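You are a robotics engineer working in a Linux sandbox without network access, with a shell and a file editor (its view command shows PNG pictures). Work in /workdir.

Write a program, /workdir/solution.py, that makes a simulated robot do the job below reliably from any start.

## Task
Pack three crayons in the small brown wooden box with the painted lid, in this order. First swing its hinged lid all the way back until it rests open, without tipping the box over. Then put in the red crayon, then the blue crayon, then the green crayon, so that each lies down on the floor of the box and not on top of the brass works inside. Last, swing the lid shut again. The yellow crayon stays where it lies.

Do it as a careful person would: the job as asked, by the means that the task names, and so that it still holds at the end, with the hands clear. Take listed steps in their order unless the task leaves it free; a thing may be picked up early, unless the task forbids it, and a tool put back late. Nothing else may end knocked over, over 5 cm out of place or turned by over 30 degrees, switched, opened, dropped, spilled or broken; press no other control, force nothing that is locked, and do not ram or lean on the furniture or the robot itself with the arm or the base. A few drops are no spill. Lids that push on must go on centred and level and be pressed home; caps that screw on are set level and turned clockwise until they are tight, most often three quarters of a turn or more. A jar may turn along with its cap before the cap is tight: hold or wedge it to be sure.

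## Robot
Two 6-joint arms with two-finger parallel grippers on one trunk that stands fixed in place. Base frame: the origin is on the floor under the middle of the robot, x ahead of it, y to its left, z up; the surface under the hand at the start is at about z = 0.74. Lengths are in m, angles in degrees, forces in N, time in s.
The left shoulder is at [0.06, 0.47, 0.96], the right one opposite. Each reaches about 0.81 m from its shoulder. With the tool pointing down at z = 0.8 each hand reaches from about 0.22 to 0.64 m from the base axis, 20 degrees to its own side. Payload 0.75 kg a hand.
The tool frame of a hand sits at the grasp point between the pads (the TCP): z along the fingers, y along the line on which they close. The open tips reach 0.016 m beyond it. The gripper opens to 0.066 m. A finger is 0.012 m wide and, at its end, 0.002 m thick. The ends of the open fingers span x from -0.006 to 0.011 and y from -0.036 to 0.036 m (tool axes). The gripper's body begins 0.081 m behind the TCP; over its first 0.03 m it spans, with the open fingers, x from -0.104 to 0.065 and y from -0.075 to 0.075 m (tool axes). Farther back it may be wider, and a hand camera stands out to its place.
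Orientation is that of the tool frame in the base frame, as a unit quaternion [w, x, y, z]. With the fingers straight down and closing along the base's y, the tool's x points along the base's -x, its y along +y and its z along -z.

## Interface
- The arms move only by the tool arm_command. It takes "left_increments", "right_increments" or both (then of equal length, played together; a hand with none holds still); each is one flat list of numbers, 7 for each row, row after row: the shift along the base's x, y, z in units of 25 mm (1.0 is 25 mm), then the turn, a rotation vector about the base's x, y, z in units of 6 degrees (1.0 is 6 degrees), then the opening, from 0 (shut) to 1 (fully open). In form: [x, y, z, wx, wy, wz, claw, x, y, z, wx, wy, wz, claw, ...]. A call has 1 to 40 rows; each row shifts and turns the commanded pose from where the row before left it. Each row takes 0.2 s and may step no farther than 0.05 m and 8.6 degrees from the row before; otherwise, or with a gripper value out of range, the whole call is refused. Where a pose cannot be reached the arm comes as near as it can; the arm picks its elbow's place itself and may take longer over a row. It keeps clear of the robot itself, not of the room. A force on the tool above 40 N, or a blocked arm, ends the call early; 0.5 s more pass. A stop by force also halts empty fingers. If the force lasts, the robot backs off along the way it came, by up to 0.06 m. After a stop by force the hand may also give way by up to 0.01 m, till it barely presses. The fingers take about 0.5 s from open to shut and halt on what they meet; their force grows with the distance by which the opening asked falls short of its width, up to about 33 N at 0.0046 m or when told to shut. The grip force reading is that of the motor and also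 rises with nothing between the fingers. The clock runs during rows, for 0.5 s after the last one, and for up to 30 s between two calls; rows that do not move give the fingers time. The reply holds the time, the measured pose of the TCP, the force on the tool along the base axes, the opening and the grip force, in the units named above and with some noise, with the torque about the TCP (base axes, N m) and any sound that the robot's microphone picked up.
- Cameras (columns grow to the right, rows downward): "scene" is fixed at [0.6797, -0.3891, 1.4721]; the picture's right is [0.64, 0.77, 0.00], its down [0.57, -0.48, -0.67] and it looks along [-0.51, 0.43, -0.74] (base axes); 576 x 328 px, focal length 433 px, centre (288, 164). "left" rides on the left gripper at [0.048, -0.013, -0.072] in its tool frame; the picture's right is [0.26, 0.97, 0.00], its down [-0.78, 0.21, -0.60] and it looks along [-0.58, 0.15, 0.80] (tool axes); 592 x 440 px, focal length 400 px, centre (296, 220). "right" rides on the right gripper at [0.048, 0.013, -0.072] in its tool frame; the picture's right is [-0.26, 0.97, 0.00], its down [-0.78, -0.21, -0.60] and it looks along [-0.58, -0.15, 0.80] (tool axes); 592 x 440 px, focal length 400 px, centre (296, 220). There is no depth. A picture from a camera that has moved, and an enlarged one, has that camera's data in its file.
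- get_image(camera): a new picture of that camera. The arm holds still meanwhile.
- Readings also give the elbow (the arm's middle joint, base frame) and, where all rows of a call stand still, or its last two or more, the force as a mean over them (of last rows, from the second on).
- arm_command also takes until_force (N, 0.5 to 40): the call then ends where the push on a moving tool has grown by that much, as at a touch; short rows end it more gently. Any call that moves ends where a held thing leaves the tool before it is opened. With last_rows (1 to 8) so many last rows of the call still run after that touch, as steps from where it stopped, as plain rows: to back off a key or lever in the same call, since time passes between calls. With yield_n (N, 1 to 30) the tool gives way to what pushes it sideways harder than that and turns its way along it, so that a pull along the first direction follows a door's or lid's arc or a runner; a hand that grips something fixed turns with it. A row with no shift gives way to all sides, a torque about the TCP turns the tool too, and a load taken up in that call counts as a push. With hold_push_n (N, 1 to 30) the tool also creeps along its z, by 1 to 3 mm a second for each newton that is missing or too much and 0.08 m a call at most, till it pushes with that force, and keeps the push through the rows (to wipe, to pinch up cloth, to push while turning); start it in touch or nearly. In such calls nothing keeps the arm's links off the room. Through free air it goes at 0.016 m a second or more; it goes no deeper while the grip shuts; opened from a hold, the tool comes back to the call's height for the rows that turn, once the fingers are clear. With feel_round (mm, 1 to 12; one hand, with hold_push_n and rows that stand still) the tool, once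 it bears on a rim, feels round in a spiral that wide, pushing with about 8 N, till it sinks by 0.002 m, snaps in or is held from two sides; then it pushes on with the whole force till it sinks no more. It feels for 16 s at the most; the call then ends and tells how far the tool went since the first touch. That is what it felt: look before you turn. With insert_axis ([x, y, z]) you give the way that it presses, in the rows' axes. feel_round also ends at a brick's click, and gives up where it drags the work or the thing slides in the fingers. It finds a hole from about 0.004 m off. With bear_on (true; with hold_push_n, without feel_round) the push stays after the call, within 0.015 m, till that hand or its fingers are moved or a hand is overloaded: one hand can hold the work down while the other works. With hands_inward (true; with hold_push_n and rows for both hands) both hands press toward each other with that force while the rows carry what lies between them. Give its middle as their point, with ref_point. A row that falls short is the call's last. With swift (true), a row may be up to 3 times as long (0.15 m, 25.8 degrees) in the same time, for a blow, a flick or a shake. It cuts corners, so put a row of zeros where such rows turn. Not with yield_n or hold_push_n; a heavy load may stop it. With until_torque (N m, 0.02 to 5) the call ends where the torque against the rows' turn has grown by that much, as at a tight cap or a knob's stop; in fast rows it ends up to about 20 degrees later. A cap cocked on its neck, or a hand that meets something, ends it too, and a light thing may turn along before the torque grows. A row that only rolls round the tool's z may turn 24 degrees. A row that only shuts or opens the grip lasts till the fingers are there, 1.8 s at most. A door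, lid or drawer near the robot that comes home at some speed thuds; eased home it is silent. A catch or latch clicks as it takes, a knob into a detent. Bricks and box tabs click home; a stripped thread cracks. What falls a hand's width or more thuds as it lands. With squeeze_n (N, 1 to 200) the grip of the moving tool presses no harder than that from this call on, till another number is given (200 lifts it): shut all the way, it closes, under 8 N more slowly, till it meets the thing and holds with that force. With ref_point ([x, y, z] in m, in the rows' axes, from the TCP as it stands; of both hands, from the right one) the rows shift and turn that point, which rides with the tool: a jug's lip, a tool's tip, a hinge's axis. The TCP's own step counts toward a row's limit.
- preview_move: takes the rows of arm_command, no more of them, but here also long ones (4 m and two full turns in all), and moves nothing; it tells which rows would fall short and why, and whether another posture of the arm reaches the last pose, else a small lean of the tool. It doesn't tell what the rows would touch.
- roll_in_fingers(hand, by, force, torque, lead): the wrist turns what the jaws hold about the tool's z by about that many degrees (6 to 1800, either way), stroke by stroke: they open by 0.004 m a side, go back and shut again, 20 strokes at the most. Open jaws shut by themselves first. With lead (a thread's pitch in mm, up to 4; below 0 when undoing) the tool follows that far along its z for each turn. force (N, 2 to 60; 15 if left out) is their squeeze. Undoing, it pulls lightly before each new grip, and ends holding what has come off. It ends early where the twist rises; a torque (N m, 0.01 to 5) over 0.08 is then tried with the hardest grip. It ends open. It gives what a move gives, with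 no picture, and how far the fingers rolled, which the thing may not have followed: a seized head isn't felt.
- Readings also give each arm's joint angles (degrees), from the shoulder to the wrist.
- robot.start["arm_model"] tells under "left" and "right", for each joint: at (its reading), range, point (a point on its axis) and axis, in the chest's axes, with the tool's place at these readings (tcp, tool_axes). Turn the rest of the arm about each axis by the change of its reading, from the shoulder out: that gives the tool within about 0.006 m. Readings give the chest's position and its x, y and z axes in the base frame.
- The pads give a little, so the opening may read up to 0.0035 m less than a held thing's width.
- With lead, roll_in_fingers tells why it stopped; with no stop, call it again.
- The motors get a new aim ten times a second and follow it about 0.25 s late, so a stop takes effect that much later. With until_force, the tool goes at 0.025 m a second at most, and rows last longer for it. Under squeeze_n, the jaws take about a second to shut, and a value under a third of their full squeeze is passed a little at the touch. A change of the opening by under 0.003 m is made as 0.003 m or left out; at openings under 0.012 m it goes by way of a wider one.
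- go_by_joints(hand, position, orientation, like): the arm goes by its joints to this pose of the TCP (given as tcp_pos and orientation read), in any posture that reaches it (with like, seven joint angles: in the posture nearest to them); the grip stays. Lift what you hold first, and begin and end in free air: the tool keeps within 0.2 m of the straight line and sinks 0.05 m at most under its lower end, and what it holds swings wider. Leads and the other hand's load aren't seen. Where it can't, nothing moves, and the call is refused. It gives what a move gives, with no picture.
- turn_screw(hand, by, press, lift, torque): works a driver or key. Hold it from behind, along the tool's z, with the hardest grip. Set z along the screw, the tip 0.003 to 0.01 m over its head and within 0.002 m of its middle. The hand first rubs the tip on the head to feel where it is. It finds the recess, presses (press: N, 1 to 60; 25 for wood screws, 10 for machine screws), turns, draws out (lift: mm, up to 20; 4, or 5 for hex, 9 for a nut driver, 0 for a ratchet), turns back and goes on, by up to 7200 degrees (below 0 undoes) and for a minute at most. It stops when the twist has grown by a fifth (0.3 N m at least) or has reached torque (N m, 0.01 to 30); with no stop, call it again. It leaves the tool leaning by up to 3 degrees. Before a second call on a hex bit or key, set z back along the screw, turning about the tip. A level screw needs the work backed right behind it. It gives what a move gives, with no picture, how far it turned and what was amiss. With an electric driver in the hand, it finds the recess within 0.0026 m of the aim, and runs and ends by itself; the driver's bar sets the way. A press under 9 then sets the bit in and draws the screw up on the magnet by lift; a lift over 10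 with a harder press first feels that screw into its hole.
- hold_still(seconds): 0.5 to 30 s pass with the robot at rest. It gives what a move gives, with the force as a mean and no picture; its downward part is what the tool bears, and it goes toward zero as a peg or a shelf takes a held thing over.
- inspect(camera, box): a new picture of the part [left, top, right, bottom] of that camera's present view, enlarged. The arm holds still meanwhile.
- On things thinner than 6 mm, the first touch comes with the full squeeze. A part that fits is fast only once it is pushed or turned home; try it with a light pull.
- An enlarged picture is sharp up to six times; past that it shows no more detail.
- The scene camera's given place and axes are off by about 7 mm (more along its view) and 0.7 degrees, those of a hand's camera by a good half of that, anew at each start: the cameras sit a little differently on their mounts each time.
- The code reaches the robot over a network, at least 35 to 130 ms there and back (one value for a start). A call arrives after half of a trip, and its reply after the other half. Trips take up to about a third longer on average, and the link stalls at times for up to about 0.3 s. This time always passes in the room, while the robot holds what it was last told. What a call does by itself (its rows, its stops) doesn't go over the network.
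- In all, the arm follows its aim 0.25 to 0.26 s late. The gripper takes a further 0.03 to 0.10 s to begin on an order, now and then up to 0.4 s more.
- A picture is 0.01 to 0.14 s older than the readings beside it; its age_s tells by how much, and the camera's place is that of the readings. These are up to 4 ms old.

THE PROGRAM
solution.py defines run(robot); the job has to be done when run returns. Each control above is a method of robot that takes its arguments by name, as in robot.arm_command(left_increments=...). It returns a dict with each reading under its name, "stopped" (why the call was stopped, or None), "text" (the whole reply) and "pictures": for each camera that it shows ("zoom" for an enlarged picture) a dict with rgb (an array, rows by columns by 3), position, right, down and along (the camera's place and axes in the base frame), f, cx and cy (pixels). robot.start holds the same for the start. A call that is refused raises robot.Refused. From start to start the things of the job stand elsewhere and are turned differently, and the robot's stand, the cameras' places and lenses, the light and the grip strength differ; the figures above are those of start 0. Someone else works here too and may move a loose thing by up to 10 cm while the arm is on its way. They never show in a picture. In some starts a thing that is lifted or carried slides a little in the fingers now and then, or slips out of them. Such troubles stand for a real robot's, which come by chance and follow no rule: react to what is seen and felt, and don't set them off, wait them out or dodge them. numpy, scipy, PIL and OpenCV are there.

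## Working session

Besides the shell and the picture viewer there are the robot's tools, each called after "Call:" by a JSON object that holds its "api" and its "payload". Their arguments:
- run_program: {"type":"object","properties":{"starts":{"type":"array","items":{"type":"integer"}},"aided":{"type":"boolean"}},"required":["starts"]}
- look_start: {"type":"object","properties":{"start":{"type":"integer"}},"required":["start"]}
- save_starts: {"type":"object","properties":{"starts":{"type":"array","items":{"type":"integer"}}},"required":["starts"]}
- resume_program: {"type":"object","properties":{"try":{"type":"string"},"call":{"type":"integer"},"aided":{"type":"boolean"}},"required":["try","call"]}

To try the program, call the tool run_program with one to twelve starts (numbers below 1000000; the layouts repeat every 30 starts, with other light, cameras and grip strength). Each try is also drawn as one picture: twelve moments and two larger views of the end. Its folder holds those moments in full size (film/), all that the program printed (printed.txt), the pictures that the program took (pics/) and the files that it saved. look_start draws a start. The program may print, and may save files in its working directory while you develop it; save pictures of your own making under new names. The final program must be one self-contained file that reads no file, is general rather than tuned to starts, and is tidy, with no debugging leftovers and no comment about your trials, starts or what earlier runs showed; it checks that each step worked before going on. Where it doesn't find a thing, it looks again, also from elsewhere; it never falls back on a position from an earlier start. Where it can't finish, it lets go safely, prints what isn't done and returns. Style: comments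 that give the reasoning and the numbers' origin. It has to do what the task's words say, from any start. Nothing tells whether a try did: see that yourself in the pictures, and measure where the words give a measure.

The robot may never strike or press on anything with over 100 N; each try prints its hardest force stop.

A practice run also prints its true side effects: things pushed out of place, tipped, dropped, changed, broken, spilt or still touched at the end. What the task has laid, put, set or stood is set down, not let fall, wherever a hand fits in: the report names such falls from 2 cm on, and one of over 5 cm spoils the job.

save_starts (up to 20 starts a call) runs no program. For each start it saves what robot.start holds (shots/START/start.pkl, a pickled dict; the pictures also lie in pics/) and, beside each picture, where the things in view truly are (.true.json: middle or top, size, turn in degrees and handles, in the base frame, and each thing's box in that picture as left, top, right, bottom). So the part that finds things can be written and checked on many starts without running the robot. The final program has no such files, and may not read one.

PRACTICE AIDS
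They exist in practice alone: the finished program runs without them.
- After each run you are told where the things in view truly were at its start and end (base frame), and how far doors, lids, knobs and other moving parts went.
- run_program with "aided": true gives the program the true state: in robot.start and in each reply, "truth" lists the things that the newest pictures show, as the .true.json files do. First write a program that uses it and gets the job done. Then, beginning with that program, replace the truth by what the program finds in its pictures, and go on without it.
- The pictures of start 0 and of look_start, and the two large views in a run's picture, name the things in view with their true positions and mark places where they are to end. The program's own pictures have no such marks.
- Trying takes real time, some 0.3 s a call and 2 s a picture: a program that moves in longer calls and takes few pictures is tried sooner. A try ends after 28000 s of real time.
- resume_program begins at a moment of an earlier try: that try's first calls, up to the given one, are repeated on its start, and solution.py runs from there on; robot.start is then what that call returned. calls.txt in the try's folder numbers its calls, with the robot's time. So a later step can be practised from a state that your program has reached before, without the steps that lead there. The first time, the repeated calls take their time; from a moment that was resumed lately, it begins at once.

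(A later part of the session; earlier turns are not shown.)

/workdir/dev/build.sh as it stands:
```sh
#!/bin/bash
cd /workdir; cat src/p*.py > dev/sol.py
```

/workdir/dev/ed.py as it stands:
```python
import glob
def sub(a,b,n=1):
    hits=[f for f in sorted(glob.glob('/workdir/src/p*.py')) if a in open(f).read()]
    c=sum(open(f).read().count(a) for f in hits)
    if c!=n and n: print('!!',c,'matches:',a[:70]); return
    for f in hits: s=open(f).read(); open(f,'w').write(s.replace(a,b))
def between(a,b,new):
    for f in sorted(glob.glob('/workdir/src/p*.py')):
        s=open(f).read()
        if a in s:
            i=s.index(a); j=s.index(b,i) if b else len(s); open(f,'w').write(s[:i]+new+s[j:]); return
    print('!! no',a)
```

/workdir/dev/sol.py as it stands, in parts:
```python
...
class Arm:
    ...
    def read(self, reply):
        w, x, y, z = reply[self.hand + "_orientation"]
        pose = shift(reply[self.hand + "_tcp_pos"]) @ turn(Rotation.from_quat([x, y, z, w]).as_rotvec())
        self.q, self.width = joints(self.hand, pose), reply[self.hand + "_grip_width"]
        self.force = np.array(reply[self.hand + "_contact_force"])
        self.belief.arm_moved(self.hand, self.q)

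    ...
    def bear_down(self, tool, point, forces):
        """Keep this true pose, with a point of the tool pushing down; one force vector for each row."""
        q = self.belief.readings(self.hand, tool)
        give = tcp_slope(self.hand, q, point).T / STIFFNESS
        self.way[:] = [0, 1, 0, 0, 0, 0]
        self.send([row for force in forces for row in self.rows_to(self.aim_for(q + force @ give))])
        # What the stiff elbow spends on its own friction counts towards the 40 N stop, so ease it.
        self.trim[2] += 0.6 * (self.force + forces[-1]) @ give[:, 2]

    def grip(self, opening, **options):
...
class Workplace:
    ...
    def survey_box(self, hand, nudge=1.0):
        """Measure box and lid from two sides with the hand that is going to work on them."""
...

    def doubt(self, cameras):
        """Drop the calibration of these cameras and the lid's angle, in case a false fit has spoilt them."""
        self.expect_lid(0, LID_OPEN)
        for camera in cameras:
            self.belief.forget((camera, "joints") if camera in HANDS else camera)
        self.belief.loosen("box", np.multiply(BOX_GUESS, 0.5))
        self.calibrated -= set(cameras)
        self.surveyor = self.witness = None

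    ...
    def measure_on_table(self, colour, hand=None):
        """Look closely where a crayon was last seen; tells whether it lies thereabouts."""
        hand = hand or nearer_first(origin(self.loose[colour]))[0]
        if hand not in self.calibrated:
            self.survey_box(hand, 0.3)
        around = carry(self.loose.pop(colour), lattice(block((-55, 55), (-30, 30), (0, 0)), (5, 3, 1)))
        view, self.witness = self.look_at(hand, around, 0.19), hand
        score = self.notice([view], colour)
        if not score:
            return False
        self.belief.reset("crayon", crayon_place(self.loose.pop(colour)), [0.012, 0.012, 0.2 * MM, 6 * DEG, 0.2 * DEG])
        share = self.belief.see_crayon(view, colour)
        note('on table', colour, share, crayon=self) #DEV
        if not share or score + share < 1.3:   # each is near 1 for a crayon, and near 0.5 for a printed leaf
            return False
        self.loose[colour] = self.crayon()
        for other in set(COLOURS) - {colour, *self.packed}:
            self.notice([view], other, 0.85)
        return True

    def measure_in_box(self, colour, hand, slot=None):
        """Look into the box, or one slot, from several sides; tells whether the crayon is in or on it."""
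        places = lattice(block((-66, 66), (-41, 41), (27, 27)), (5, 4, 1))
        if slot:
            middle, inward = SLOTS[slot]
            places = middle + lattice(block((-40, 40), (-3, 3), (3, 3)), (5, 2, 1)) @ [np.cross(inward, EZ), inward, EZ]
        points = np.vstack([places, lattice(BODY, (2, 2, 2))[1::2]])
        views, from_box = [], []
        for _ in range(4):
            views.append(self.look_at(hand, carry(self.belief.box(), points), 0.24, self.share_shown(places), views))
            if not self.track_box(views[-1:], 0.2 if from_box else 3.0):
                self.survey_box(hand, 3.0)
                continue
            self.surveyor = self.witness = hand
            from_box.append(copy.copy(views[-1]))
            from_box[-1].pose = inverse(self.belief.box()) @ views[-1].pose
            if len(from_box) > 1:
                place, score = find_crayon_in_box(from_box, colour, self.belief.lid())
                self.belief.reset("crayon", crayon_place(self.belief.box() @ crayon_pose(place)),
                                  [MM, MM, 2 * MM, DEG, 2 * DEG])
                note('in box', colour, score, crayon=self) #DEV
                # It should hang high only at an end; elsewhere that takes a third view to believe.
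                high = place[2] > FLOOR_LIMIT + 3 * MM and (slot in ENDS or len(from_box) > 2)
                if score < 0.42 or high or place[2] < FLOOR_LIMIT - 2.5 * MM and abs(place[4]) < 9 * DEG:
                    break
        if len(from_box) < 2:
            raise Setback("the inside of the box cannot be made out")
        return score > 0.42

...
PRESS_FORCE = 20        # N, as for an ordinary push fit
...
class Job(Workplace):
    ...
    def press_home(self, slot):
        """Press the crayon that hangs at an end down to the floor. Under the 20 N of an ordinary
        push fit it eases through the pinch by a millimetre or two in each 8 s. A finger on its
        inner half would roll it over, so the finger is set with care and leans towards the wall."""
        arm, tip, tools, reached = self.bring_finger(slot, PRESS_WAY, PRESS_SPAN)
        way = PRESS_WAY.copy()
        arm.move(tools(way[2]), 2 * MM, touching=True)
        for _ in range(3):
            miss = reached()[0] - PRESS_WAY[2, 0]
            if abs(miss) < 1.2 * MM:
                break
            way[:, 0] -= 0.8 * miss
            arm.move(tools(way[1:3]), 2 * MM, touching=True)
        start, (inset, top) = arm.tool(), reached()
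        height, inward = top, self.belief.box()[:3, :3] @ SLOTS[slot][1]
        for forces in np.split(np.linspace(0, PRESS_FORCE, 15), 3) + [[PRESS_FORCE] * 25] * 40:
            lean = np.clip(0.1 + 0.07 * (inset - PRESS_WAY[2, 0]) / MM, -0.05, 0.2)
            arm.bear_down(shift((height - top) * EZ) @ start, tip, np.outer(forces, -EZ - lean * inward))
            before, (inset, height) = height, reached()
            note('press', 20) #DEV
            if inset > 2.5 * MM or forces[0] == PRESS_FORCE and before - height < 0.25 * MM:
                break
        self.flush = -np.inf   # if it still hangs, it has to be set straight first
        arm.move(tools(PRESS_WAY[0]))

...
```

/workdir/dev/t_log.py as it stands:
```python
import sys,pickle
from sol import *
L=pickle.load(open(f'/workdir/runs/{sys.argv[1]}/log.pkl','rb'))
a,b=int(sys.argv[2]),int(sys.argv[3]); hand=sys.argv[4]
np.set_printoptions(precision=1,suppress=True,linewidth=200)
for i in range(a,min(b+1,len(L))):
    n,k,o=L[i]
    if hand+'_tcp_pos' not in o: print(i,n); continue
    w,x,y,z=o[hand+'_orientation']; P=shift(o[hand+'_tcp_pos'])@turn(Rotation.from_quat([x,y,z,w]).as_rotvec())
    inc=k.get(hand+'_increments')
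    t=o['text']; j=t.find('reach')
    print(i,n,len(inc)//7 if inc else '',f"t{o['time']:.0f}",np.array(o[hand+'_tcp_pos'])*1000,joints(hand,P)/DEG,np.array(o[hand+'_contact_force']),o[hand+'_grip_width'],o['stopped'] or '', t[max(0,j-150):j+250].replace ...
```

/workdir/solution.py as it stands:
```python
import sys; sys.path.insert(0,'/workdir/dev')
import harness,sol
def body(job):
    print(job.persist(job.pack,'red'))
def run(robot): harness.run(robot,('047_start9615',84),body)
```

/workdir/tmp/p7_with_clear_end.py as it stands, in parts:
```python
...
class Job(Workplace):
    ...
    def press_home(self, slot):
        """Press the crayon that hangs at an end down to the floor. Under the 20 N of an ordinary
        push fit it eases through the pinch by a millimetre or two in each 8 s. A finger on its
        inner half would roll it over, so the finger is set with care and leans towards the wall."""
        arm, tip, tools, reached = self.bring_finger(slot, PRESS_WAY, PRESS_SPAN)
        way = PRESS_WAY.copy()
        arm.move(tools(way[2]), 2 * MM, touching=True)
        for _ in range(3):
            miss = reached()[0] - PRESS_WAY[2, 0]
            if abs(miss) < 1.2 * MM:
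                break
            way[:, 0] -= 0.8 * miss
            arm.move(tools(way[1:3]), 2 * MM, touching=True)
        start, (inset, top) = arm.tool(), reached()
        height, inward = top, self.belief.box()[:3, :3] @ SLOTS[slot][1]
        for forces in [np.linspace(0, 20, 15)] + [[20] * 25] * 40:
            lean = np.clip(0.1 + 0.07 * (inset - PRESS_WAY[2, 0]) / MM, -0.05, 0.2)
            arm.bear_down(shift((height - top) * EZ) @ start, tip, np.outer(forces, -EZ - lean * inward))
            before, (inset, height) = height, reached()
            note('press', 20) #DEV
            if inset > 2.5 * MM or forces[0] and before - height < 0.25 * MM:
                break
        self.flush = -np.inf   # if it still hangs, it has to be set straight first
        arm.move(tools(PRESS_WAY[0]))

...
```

```bash
cd /workdir/dev; python t_log.py 048_start9615 115 119 left 1 | cut -c1-130;python t_log.py 048_start9615 134 137 left 1 | cut -c1-130; python t_log.py 048_start9615 159 166 left 1 | cut -c1-130; grep -E "track" ../runs/048_start9615/notes.txt | cut -c1-120; python - <<'E'
import pickle,numpy as np
log=pickle.load(open('/workdir/runs/048_start9615/log.pkl','rb'))
print(log[100][2]['text'][:700])
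np.set_printoptions(precision=2,suppress=True)
for c in (98,99,100): print(np.reshape(log[c][1]['left_increments'],(-1,7))[:,:6]*[25,25,25,6,6,6])
E
```

```text
115 arm_command 6 t296 [481.  -10.5 796.3] [ -44.7   58.    49.2  -16.2   54.5 -140.2] [-2.3  1.2  8.3] 0.0659  
116 arm_command 5 t297 [481.5 -10.9 796.2] [ -44.7   58.1   49.1  -16.2   54.4 -140.3] [-3.7  5.7 11.4] 0.0656  
117 arm_command 5 t299 [481.8 -11.7 795.9] [ -44.7   58.2   48.8  -16.2   54.3 -140.4] [-13.   15.4  18.7] 0.0656  
118 arm_command 5 t301 [482.  -11.7 795.5] [ -44.8   58.4   48.7  -15.9   54.4 -140.3] [-6.   9.6 25.6] 0.0659  
119 arm_command 25 t302 [482.  -12.8 795. ] [ -44.8   58.7   48.   -16.1   54.8 -140.3] [-4.4  3.6  1.9] 0.0656 stopped in row 4 (
134 arm_command 7 t328 [481.9 -11.9 796.1] [ -44.8   57.6   50.2  -16.3   52.9 -139.7] [-17.9  15.2   2.6] 0.0659  
135 arm_command 5 t330 [482.2 -11.6 794.5] [ -44.8   57.6   50.6  -16.2   52.2 -139.8] [-5.   4.8  8.6] 0.0659  
136 arm_command 5 t331 [482.6 -12.  794.4] [ -44.8   57.9   50.1  -16.2   52.6 -139.7] [-0.7  3.2 17.2] 0.0659  
137 arm_command 5 t333 [482.7 -13.7 793.5] [ -44.8   58.3   49.4  -16.4   52.9 -139.7] [-5.7  3.6  1.9] 0.0659 stopped in row 5 (l
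159 arm_command 10 t396 [480.4 -13.2 794.5] [ -45.    57.6   50.7  -16.5   52.2 -139.6] [-7.5 10.1  9.8] 0.0659  
160 arm_command 5 t397 [480.9 -13.9 794.1] [ -45.1   57.5   51.1  -16.2   51.4 -139.7] [-0.2  2.3 11.7] 0.0659  
161 arm_command 5 t399 [480.9 -13.8 794. ] [ -45.1   57.4   51.1  -16.2   51.4 -139.7] [-6.1 11.4 18.6] 0.0659  
162 arm_command 5 t401 [481.2 -14.1 794. ] [ -45.1   57.7   50.6  -16.2   51.8 -139.7] [-18.7  24.4  25.8] 0.0659  
163 arm_command 25 t406 [481.2 -14.7 793.1] [ -45.2   57.8   50.6  -16.    51.5 -139.8] [ 0.8  6.5 24.4] 0.0659  
164 arm_command 25 t412 [481.1 -15.1 792.1] [ -45.2   57.8   50.8  -16.2   51.1 -139.4] [ 5.4  0.6 23.3] 0.0659  
165 arm_command 25 t418 [481.2 -15.5 791.4] [ -45.2   58.    50.6  -16.    51.1 -139.5] [-6.5 11.9 22.2] 0.0659  
166 arm_command 25 t423 [480.9 -15.6 790.4] [ -45.2   57.9   50.9  -16.2   50.8 -139.1] [ 6.1  0.2 23.4] 0.0659  
 87 track left 1 1.18 box [591 -10 -171] lid 100.7 /[100] err [-11.6 7.8] -0.5
 89 track left 1 0.882 box [591 -10 -171] lid 100.3 /[100] err [-11.6 7.5] -0.3
 92 track scene 1 0.575 box [590 -10 -171] lid 100.5 /[100] err [-10.7 7.5] -0.3
 94 track scene 1 0.579 box [590 -10 -171] lid 100.6 /[100] err [-10.6 7.5] -0.3
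104 track left 1 1.27 box [590 -11 -171] lid 100.7 /[100] err [-10.6 8.7] -1.1
106 track left 1 0.92 box [590 -12 -171] lid 100.7 /[100] err [-10.7 9.5] -1.1
108 track scene 1 0.609 box [590 -11 -171] lid 100.5 /[100] err [-10.6 8.6] -1.1
110 track scene 1 0.584 box [590 -11 -171] lid 100.6 /[100] err [-10.6 8.6] -1.1
123 track left 1 1.15 box [590 -10 -171] lid 100.6 /[99.9] err [-10 7] -0.7
125 track left 1 0.918 box [591 -11 -171] lid 100.5 /[99.9] err [-10.4 8.1] -0.8
127 track scene 1 0.571 box [591 -12 -171] lid 100.4 /[99.9] err [-10.5 8.6] -0.8
129 track scene 1 0.58 box [591 -12 -171] lid 100.5 /[99.9] err [-10.4 8.8] -0.8
144 track right 2 1.1 box [578 -5 -171] lid 100.2 /[99.9] err [1.6 -1.2] -0.9
147 track left 1 1 box [583 -5 -172] lid 100.7 /[99.9] err [-3.1 -0.3] -2.2
149 track left 1 0.961 box [588 -12 -171] lid 99.5 /[99.9] err [-6.6 6.9] -1.3
151 track scene 1 0.624 box [588 -11 -170] lid 99.6 /[99.9] err [-6.8 6.4] -0.3
153 track scene 1 0.605 box [588 -11 -170] lid 99.7 /[99.9] err [-6.7 6.3] -0.2
179 track left 1 0.997 box [590 -12 -170] lid 99.7 /[100] err [-13.5 5] 0.4
181 track left 1 0.86 box [581 -20 -170] lid 99.5 /[100] err [-2.7 11.7] -0.4
204 track right 1 1.12 box [584 -21 -168] lid 99.7 /[100] err [-0.5 1.2] -1.0
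206 track right 1 1.28 box [584 -23 -168] lid 100.1 /[100] err [-0.6 2.9] -0.8
time: 269.7
left_tcp_pos: [0.482, -0.011, 0.7947]
left_orientation: [0.13, 0.761, -0.615, 0.159]
left_contact_force: [-6.4, 5.1, 2.0]
left_moment: [-0.21, -0.63, 0.21]
left_grip_width: 0.0656
left_gripper_force: 0.0
left_joint angles: [44.8, 57.8, 0.0, 49.9, 16.2, 53.2, 139.2]
left_elbow: [0.263, 0.2689, 1.069]
right_tcp_pos: [0.2958, -0.4217, 1.0898]
right_orientation: [0.013, -0.051, 0.998, -0.022]
right_contact_force: [0.4, -0.1, -0.2]
right_moment: [0.04, 0.03, 0.01]
right_grip_width: 0.0659
right_gripper_force: 0.1
right_joint angles: [13.9, -22.9, 0.0, 107.2, -2.8, 94.7, 7.7]
right_elbow: [0.0001, -0.4851, 1.2601]
left joints allow a turn about the tool's z of: [310.0, -30.0]
chest pos
[[-1.93 -0.54 -1.3   0.29  0.22 -0.12]
 [-1.05  0.25 -3.03  0.2   0.22 -0.02]
 [-1.06  0.26 -3.03  0.21  0.22 -0.02]
 [-1.07  0.27 -3.02  0.21  0.22 -0.02]
 [-1.08  0.28 -3.02  0.21  0.22 -0.02]]
[[-1.92  0.73 -4.61  0.33  0.35 -0.04]
 [-1.15  0.28 -3.01  0.21  0.22 -0.03]
 [-1.16  0.29 -3.    0.21  0.22 -0.03]
 [-1.17  0.3  -3.    0.21  0.22 -0.03]
 [-1.18  0.32 -2.99  0.21  0.22 -0.03]]
[[-2.18 -0.17 -3.66  0.22  0.29 -0.1 ]
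 [-1.28  0.28 -2.99  0.21  0.22 -0.04]
 [-1.29  0.29 -2.99  0.21  0.22 -0.04]
 [-1.3   0.3  -2.98  0.21  0.22 -0.04]
 [-1.31  0.32 -2.97  0.21  0.22 -0.04]]
```

```bash
cd /workdir/dev; cat > e1.py <<'E'
from ed import *
sub('''        self.force = np.array(reply[self.hand + "_contact_force"])
''','')
sub('''        # What the stiff elbow spends on its own friction counts towards the 40 N stop, so ease it.
        self.trim[2] += 0.6 * (self.force + forces[-1]) @ give[:, 2]
''','')
sub('''        for forces in np.split(np.linspace(0, PRESS_FORCE, 15), 3) + [[PRESS_FORCE] * 25] * 40:''',
    '''        # The last newtons come slowly, or the friction of the yielding joints would add up to the 40 N stop.
        for forces in [PRESS_FORCE * (1 - np.linspace(1, 0, 40) ** 3)] + [[PRESS_FORCE] * 25] * 40:''')
sub('''forces[0] == PRESS_FORCE and before''','''forces[0] and before''')
sub('''        if hand not in self.calibrated:
            self.survey_box(hand, 0.3)
        around =''','''        self.calibrate(hand)
        around =''')
sub('''        views, from_box = [], []
''','''        self.calibrate(hand)
        views, from_box = [], []
''')
sub('''    def doubt(self, cameras):''','''    def calibrate(self, hand):
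        if hand not in self.calibrated:
            self.survey_box(hand, 0.3)

    def doubt(self, cameras):''')
E
python e1.py; ./build.sh
```

```text
(no output)
```

Call:
{"api": "resume_program", "payload": {"try": "047_start9615", "call": 84, "aided": true}}

```text
start 9615: the program ran to its end; ended at 334 s after 30 calls; force stops 0; side effects: none; picture: runs/049_start9615/film.png
truly, at the start (base frame, m): music box lid middle [0.584, -0.001, 0.816], turned to -0.0 degrees (shut 0.0, open 100.0); wax crayon middle [0.358, -0.025, 0.745], turned 92.0 degrees; music box middle [0.584, -0.002, 0.775], turned -173.0 degrees; wax crayon middle [0.271, 0.145, 0.745], turned -170.0 degrees; wax crayon middle [0.368, 0.055, 0.745], turned 167.0 degrees; sewing run button middle [0.505, -0.21, 0.93], slid to -0.0 (shut 0.0, open 0.003); presser foot middle [0.571, -0.164, 0.858], slid to 0.0003 (shut 0.0, open 0.016); wax crayon middle [0.33, 0.32, 0.745], turned 90.0 degrees; sewing machine middle [0.552, -0.315, 0.876], turned -90.0 degrees; wool ball middle [0.483, 0.324, 0.764], turned 91.0 degrees; bobbin winder middle [0.56, -0.44, 1.014], slid to 0.0 (shut 0.0, open 0.02); wool ball middle [0.482, 0.418, 0.767], turned 90.0 degrees
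truly, at the end (base frame, m): music box lid middle [0.59, -0.075, 0.866], turned to 100.0 degrees (shut 0.0, open 100.0); wax crayon middle [0.512, -0.016, 0.765], turned 10.0 degrees; music box middle [0.578, -0.005, 0.775], turned -170.0 degrees; wax crayon middle [0.271, 0.145, 0.745], turned -170.0 degrees; wax crayon middle [0.368, 0.055, 0.745], turned 167.0 degrees; music box barrel middle [0.581, -0.023, 0.778], turned to 0.0 degrees (shut 0.0, open 360.0); music box crank middle [0.486, -0.039, 0.769], turned to 0.0 degrees (shut 0.0, open 360.0); wool ball middle [0.73, 0.049, 0.767], turned 90.0 degrees; presser foot middle [0.571, -0.164, 0.858], slid to 0.0003 (shut 0.0, open 0.016); sewing needle bar middle [0.554, -0.205, 0.875], slid to 0.0004 (shut 0.0, open 0.022); stitch dial middle [0.485, -0.465, 0.9], turned to 0.0 degrees (shut 0.0, open 180.0); bobbin winder middle [0.56, -0.44, 1.014], slid to 0.0 (shut 0.0, open 0.02); sewing hand wheel middle [0.56, -0.534, 0.945], turned to 0.0 degrees (shut 0.0, open 360.0); sewing machine middle [0.552, -0.315, 0.876], turned -90.0 degrees; sewing machine switch middle [0.456, -0.465, 0.77], turned to -10.0 degrees (shut -10.0, open 10.0); cotton reel middle [0.39, -0.6, 0.762], turned 90.0 degrees
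truly, parts that move: music box lid turns from 0 (shut) to 100 (open) degrees: -0 at the start, -0 to 100 on the way, 100 at the end; sewing run button slides from 0 (shut) to 3 (open) mm: -0 at the start, -0 to -0 on the way, -0 at the end; presser foot slides from 0 (shut) to 16 (open) mm: 0.3 at the start, 0.3 to 0.3 on the way, 0.3 at the end; bobbin winder slides from 0 (shut) to 20 (open) mm: 0 at the start, 0 to 0 on the way, 0 at the end; music box crank turns from 0 (shut) to 360 (open) degrees: -0 at the start, -0 to -0 on the way, 0 at the end; music box barrel turns from 0 (shut) to 360 (open) degrees: -0 at the start, -0 to -0 on the way, 0 at the end; stitch dial turns from 0 (shut) to 180 (open) degrees: 0 at the start, 0 to 0 on the way, 0 at the end; sewing hand wheel turns from 0 (shut) to 360 (open) degrees: 0 at the start, 0 to 0 on the way, 0 at the end
True
calls 115 cpu 10
```

```bash
cd /workdir/dev; python t_log.py 049_start9615 96 112 left 1 | cut -c1-130; grep -E "in box" ../runs/049_start9615/notes.txt | cut -c1-120
```

```text
96 arm_command 3 t262 [479.7  -9.  801.8] [ -44.9   56.7   50.5  -15.3   54.1 -141. ] [ 15.4 -14.9  -1.8] 0.0659  
97 arm_command 3 t263 [479.6  -9.5 803.4] [ -44.9   56.8   50.1  -15.4   54.6 -140.9] [-1.9  2.4 -2.3] 0.0659  
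98 arm_command 3 t264 [480.3  -8.8 802.7] [ -44.8   56.7   50.4  -15.4   54.3 -140.9] [ 12.7 -13.8  -0.2] 0.0659  
99 arm_command 6 t266 [481.7 -10.8 797.3] [ -44.7   57.7   49.8  -16.2   53.7 -139.9] [-20.6  19.1   4.8] 0.0659  
100 arm_command 40 t275 [482.5 -12.5 794.9] [ -44.8   58.3   49.   -16.1   53.8 -139.7] [-11.   15.3  23.7] 0.0659  
101 arm_command 25 t280 [482.6 -13.9 793.5] [ -44.9   58.5   48.9  -16.2   53.4 -139.8] [ 0.2  4.3 23.1] 0.0659  
102 arm_command 25 t286 [482.4 -14.4 792. ] [ -44.9   58.7   48.9  -16.3   53.1 -139.3] [-3.3  7.  21.8] 0.0659  
103 arm_command 25 t292 [482.4 -14.7 790.5] [ -44.9   58.8   49.   -16.3   52.8 -139.2] [-1.3  4.5 22.2] 0.0659  
104 arm_command 25 t297 [482.1 -15.  788.8] [ -45.    59.    49.   -16.4   52.6 -139.1] [-2.3  4.5 20.6] 0.0659  
105 arm_command 25 t303 [481.9 -15.4 787.2] [ -45.    59.3   48.7  -16.2   52.8 -139.2] [ 1.4  1.2 21.1] 0.0659  
106 arm_command 25 t309 [481.9 -15.5 785.3] [ -45.1   59.5   48.6  -16.2   52.6 -139.1] [-7.2  8.7 21.1] 0.0659  
107 arm_command 25 t314 [482.  -15.6 783.1] [ -45.1   59.6   48.8  -16.2   52.2 -139.1] [ 1.3 -0.1 20.6] 0.0659  
108 arm_command 25 t320 [481.3 -14.6 777.4] [ -45.1   60.1   48.9  -16.3   52.  -138.9] [ 1.6  0.8 19.1] 0.0659  
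109 arm_command 25 t326 [481.8 -15.3 777.1] [ -45.    60.2   48.8  -16.4   51.8 -138.8] [-2.7  2.7 23.2] 0.0659  
110 arm_command 11 t328 [482.2 -10.3 844.7] [ -44.7   54.1   47.3  -14.9   59.6 -141.6] [-2.   1.4 -7.7] 0.0659  
111 arm_command 8 t331 [530.5  13.  989.4] [ -39.5   36.1   61.1  -23.6   42.3 -132.8] [ 20.8 -17.1   2.6] 0.0659  
112 get_image
 89 in box red 1 inbox [66.8 -2.9 43.2 -89.8 24.9] err [12.3 -4.2 1.2] yaw -0 dip 25/22 true inbox [67 -1 42] z [20 64]
114 in box red 0.998 inbox [66.6 -1.2 26.9 -90.1 0.2] err [13.2 -6 1.9] yaw -1 dip 0/0 true inbox [67 -1 25] z [20 31]
```

```bash
cd /workdir; cat dev/final.sh; dev/final.sh; wc solution.py; grep -n "note(\|#DEV\|truth\|open(\|pickle\|imwrite" solution.py | head -20; python -m pyflakes solution.py 2>&1 | head
```

```text
#!/bin/bash
cd /workdir; dev/build.sh; grep -v '#DEV' dev/sol.py > solution.py; python -m pyflakes solution.py 2>/dev/null; python -c "import ast;ast.parse(open('/workdir/solution.py').read())"; grep -n "note(" solution.py; wc -l solution.py
2228 solution.py
  2228  14498 112876 solution.py
python3.13: No module named pyflakes
```

```bash
cd /workdir; wc -l src/*; cat src/p1*.py
```

```text
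   260 src/p1_geom.py
   297 src/p2_edges.py
   253 src/p3_find.py
   138 src/p4_belief.py
   433 src/p5_plan.py
   138 src/p6_arm.py
   743 src/p7_job.py
  2262 total
"""Pack the red, blue and green crayons into the music box, and shut it again.

Box and crayons are first searched for by colour, then measured by fitting their edges. The same
fits calibrate the cameras and the arms' joints, whose readings alone are degrees off. Each pose
of a hand is planned against reach and against everything that stands near.

The lid is raised by its tab and then pushed back. The works leave four narrow strips of floor
free; each crayon is slid into one of them aslant, till its point rests on the floor, and is let
go there. At either end of the box it must then be pressed down past the barrel with a fingertip.

Every step is a loop of looking and acting that ends only when new pictures show the step done,
so a slip or a thing that someone has moved is mended by the next round.
"""

import contextlib
import copy
import itertools

import cv2
import numpy as np
from scipy import ndimage
from scipy.spatial.transform import Rotation

DEG = np.pi / 180
MM = 1e-3
EX, EY, EZ = np.eye(3)
HANDS = ("left", "right")
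def note(*a, **k): pass #DEV


# ---------------------------------------------------------------------------
# Poses (4 x 4 matrices; all of these also take stacks of them)
# ---------------------------------------------------------------------------

def unit(v):
    v = np.asarray(v, float)
    return v / (np.linalg.norm(v, axis=-1, keepdims=True) + 1e-12)


def length(v):
    return np.linalg.norm(v, axis=-1)


def shift(v):
    v = np.asarray(v, float)
    pose = np.tile(np.eye(4), v.shape[:-1] + (1, 1))
    pose[..., :3, 3] = v
    return pose


def turn(axis, angle=1.0):
    """Rotation about an axis through the origin, or by a rotation vector."""
    v = np.asarray(axis, float) * np.asarray(angle, float)[..., None]
    pose = shift(np.zeros_like(v))
    pose[..., :3, :3] = Rotation.from_rotvec(v.reshape(-1, 3)).as_matrix().reshape(v.shape + (3,))
    return pose


def rotation_vector(pose):
    flat = Rotation.from_matrix(pose[..., :3, :3].reshape(-1, 3, 3)).as_rotvec()
    return flat.reshape(pose.shape[:-2] + (3,))


def inverse(pose):
    return np.linalg.inv(pose)


def origin(pose):
    return pose[..., :3, 3]


def carry(pose, points):
    """A point (3) or points (n x 3) of a pose's frame, in the frame around it."""
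    points = np.asarray(points, float)
    if points.ndim == 1:
        return pose[..., :3, :3] @ points + origin(pose)
    return points @ np.swapaxes(pose[..., :3, :3], -1, -2) + origin(pose)[..., None, :]


def small_motion(six):
    return shift(six[:3]) @ turn(six[3:6])


# ---------------------------------------------------------------------------
# The arm
# ---------------------------------------------------------------------------

# Link lengths and joint ranges as in robot.start["arm_model"].
SHOULDER = {"left": np.array([0.06, 0.47, 0.96]), "right": np.array([0.06, -0.47, 0.96])}
UPPER_ARM, FOREARM, WRIST_TO_TCP = 0.30586, 0.3, 0.19972
ELBOW_KINK = 11.226 * DEG
FULL_OPENING = 0.066
DOWN = turn(EY, np.pi)


def forward(hand, q):
    """Tool pose for waist, shoulder, elbow, forearm roll, wrist pitch and wrist roll."""
    q = np.moveaxis(np.asarray(q, float), -1, 0)
    upper = UPPER_ARM * np.array([np.sin(ELBOW_KINK), 0, np.cos(ELBOW_KINK)])
    return (shift(SHOULDER[hand]) @ turn(EZ, q[0]) @ turn(EY, q[1]) @ shift(upper)
            @ turn(EY, q[2]) @ shift(FOREARM * EZ) @ turn(EZ, q[3]) @ turn(EY, q[4])
            @ turn(EZ, q[5]) @ shift(WRIST_TO_TCP * EZ))


def joints(hand, tool):
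    """The elbow-up solution; out of reach it comes with a straight elbow."""
    wrist = carry(tool, -WRIST_TO_TCP * EZ) - SHOULDER[hand]
    waist = np.arctan2(wrist[..., 1], wrist[..., 0])
    cosine = (length(wrist) ** 2 - UPPER_ARM ** 2 - FOREARM ** 2) / (2 * UPPER_ARM * FOREARM)
    bend = np.arccos(np.clip(cosine, -1, 1))
    upper = (np.arctan2(length(wrist[..., :2]), wrist[..., 2])
             - np.arctan2(FOREARM * np.sin(bend), UPPER_ARM + FOREARM * np.cos(bend)))
    m = turn(EY, -upper - bend) @ turn(EZ, -waist) @ tool
    return np.stack([waist, upper - ELBOW_KINK, bend + ELBOW_KINK,
                     np.arctan2(m[..., 1, 2], m[..., 0, 2]),
                     np.arccos(np.clip(m[..., 2, 2], -1, 1)),
                     np.arctan2(m[..., 2, 1], -m[..., 2, 0])], axis=-1)


def tcp_slope(hand, q, point=(0, 0, 0)):
    """For each joint, how the TCP, or another point of the tool, moves with it."""
    return (carry(forward(hand, q + 1e-5 * np.eye(6)), point) - carry(forward(hand, q), point)) / 1e-5


def nominal_mount(hand):
    """The hand camera in the tool frame, as the pictures' data give it."""
    side = 1 if hand == "left" else -1
    along = unit([-0.5768, 0.1530 * side, 0.8024])
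    right = unit(np.cross(along, EZ))
    mount = shift([0.0484, -0.0128 * side, -0.0725])
    mount[:3, :3] = np.stack([right, np.cross(along, right), along], axis=1)
    return mount


# ---------------------------------------------------------------------------
# Shapes (sizes measured in calibrated pictures)
# ---------------------------------------------------------------------------

def block(x, y, z):
    """Low and high corner of a cuboid, from three ranges in mm."""
    return np.array([x, y, z], float).T * MM


def corners(cuboid):
    return np.array(list(itertools.product(*cuboid.T)))


def displacement(cuboid, before, after):
    return length(carry(after, corners(cuboid)) - carry(before, corners(cuboid))).max()


def grown(cuboid, by):
    return cuboid + np.array([[-by], [by]])


def lattice(cuboid, counts):
    return np.array(list(itertools.product(*map(np.linspace, *cuboid, counts))))


def distance_to(cuboid, points):
    """Signed distance of points from a cuboid."""
    d = np.maximum(cuboid[0] - points, points - cuboid[1])
    return length(np.maximum(d, 0)) + np.minimum(d.max(-1), 0)


# Box frame: origin on the table under the box's middle, x along the hinge
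# towards the crank, y towards the hinge, z up. Lid and tab are given shut.
TABLE_Z = 0.74
BODY = block((-80, 80), (-55, 55), (0, 70))
HOLLOW = block((-72, 72), (-47, 47), (20, 70))
LID = block((-80.2, 80.2), (-55.2, 55.3), (70.5, 81))
TAB = block((-19.6, 19.6), (-68.2, -55), (74, 79.5))
COMB = block((-49.3, 49.3), (-34.2, -12), (31, 34))
WORKS = block((-50, 50), (-34, 5), (20, 34))
BARREL_AXIS, BARREL_RADIUS, BARREL_HALF = np.array([0, 18, 38]) * MM, 13 * MM, 50 * MM
HINGE = np.array([0, 55.2, 69.8]) * MM
LID_OPEN = 100 * DEG
ROUNDING = {"body": 4 * MM, "lid": 4.2 * MM, "tab": 2.4 * MM}

# Crayon frame: origin in its middle, x towards the point.
CRAYON_HALF, CRAYON_RADIUS, CONE_START = 45 * MM, 5 * MM, 31 * MM
CRAYON = block((-45, 45), (-5, 5), (-5, 5))
BAND = np.array([-31.8, -17.8]) * MM

# The sewing machine, from the table under its middle with y towards its blue head.
MACHINE_BED = block((-90, 90), (-200, 205), (0, 60))
MACHINE_HEAD = block((-45, 45), (73, 145), (135, 255))
MACHINE_FRAME = block((-55, 55), (-200, 145), (60, 265))
MACHINE_LEVER = block((5, 35), (120, 185), (110, 140))
# It stands square on the table, so it also tells where the window sill overhangs from behind.
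SILL = block((160, 900), (-2000, 2000), (245, 325))
WALL = block((230, 900), (-2000, 2000), (0, 2000))

# The robot's own deck (base frame), and a finger from its pad's plane outward (tool frame).
DECK = block((-250, 185), (-620, 620), (780, 835))
FINGER_END = np.array([(8, 0, 16), (-1.8, 0, 16), (8, 2, 16), (-1.8, 2, 16)]) * MM
FINGER_WAIST = np.array([(24, 5.5, -44), (-23, 5, -44), (20.2, 27.8, -44), (-18, 27.8, -44)]) * MM
FINGER_ROOT = np.array([(26, 8, -60), (-23, 8, -81), (26, 38, -62), (-18, 42, -81)]) * MM


def lid_pose(angle):
    return shift(HINGE) @ turn(-EX, angle) @ shift(-HINGE)


def on_table(place):
    """The pose for x, y and a turn about the vertical."""
    return shift(place * [1, 1, 0] + TABLE_Z * EZ) @ turn(EZ, place[..., 2])


def crayon_pose(place):
    """The pose for x, y, z, the heading of the point and how far it dips."""
    return shift(place[..., :3]) @ turn(EZ, place[..., 3]) @ turn(EY, place[..., 4])


def crayon_place(pose):
    x, y, z = pose[:3, 0]
    return np.array([*origin(pose), np.arctan2(y, x), np.arctan2(-z, np.hypot(x, y))])


def along_crayon(millimetres):
    return np.outer(millimetres, MM * EX)


def both_fingers(points, opening):
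    return [(points + opening / 2 * EY) * [1, side, 1] for side in (-1, 1)]


def gripper_spheres(hand):
    """Centres and radii that cover the gripper behind its fingers (tool frame)."""
    rail = [(x, y, -96, 16) for x in (-8, 20) for y in (-47, -24, 0, 24, 47)]
    rail += [(x, y, z, 2) for x in (-18, 30) for y in (-60, 60) for z in (-83, -110)]
    cameras = [(54, -14 if hand == "left" else 14, -81, 13), (-76, 0, -112, 31), (-42, 0, -125, 25)]
    wrist = [(0, 0, -135, 34), (0, 0, -168, 36), (-32, 0, -172, 30), (0, 0, -200, 38)]
    return np.array(rail + cameras + wrist) * MM


def elbow(hand, q):
    reach, rise = np.sin(q[..., 1] + ELBOW_KINK), np.cos(q[..., 1] + ELBOW_KINK)
    return SHOULDER[hand] + UPPER_ARM * np.stack(
        [reach * np.cos(q[..., 0]), reach * np.sin(q[..., 0]), rise], axis=-1)


def first(option):
    return option[0]


def optimise(score, crowd, spread, rounds=6, bounds=(-np.inf, np.inf), keep=24, brood=16):
    """The best of a crowd of candidates that is bred on with ever smaller steps, and its score."""
    rng = np.random.default_rng(len(crowd))
    values = score(crowd)
    for k in range(rounds):
        best = np.argsort(-values)[:keep]
        young = np.repeat(crowd[best], brood, axis=0)
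        young = np.clip(young + rng.normal(size=young.shape) * spread * 0.65 ** k, *bounds)
        crowd, values = np.vstack([crowd[best], young]), np.hstack([values[best], score(young)])
    return crowd[values.argmax()], values.max()


def scatter(low, high, count):
    return np.random.default_rng(count).uniform(low, high, (count, len(low)))
```

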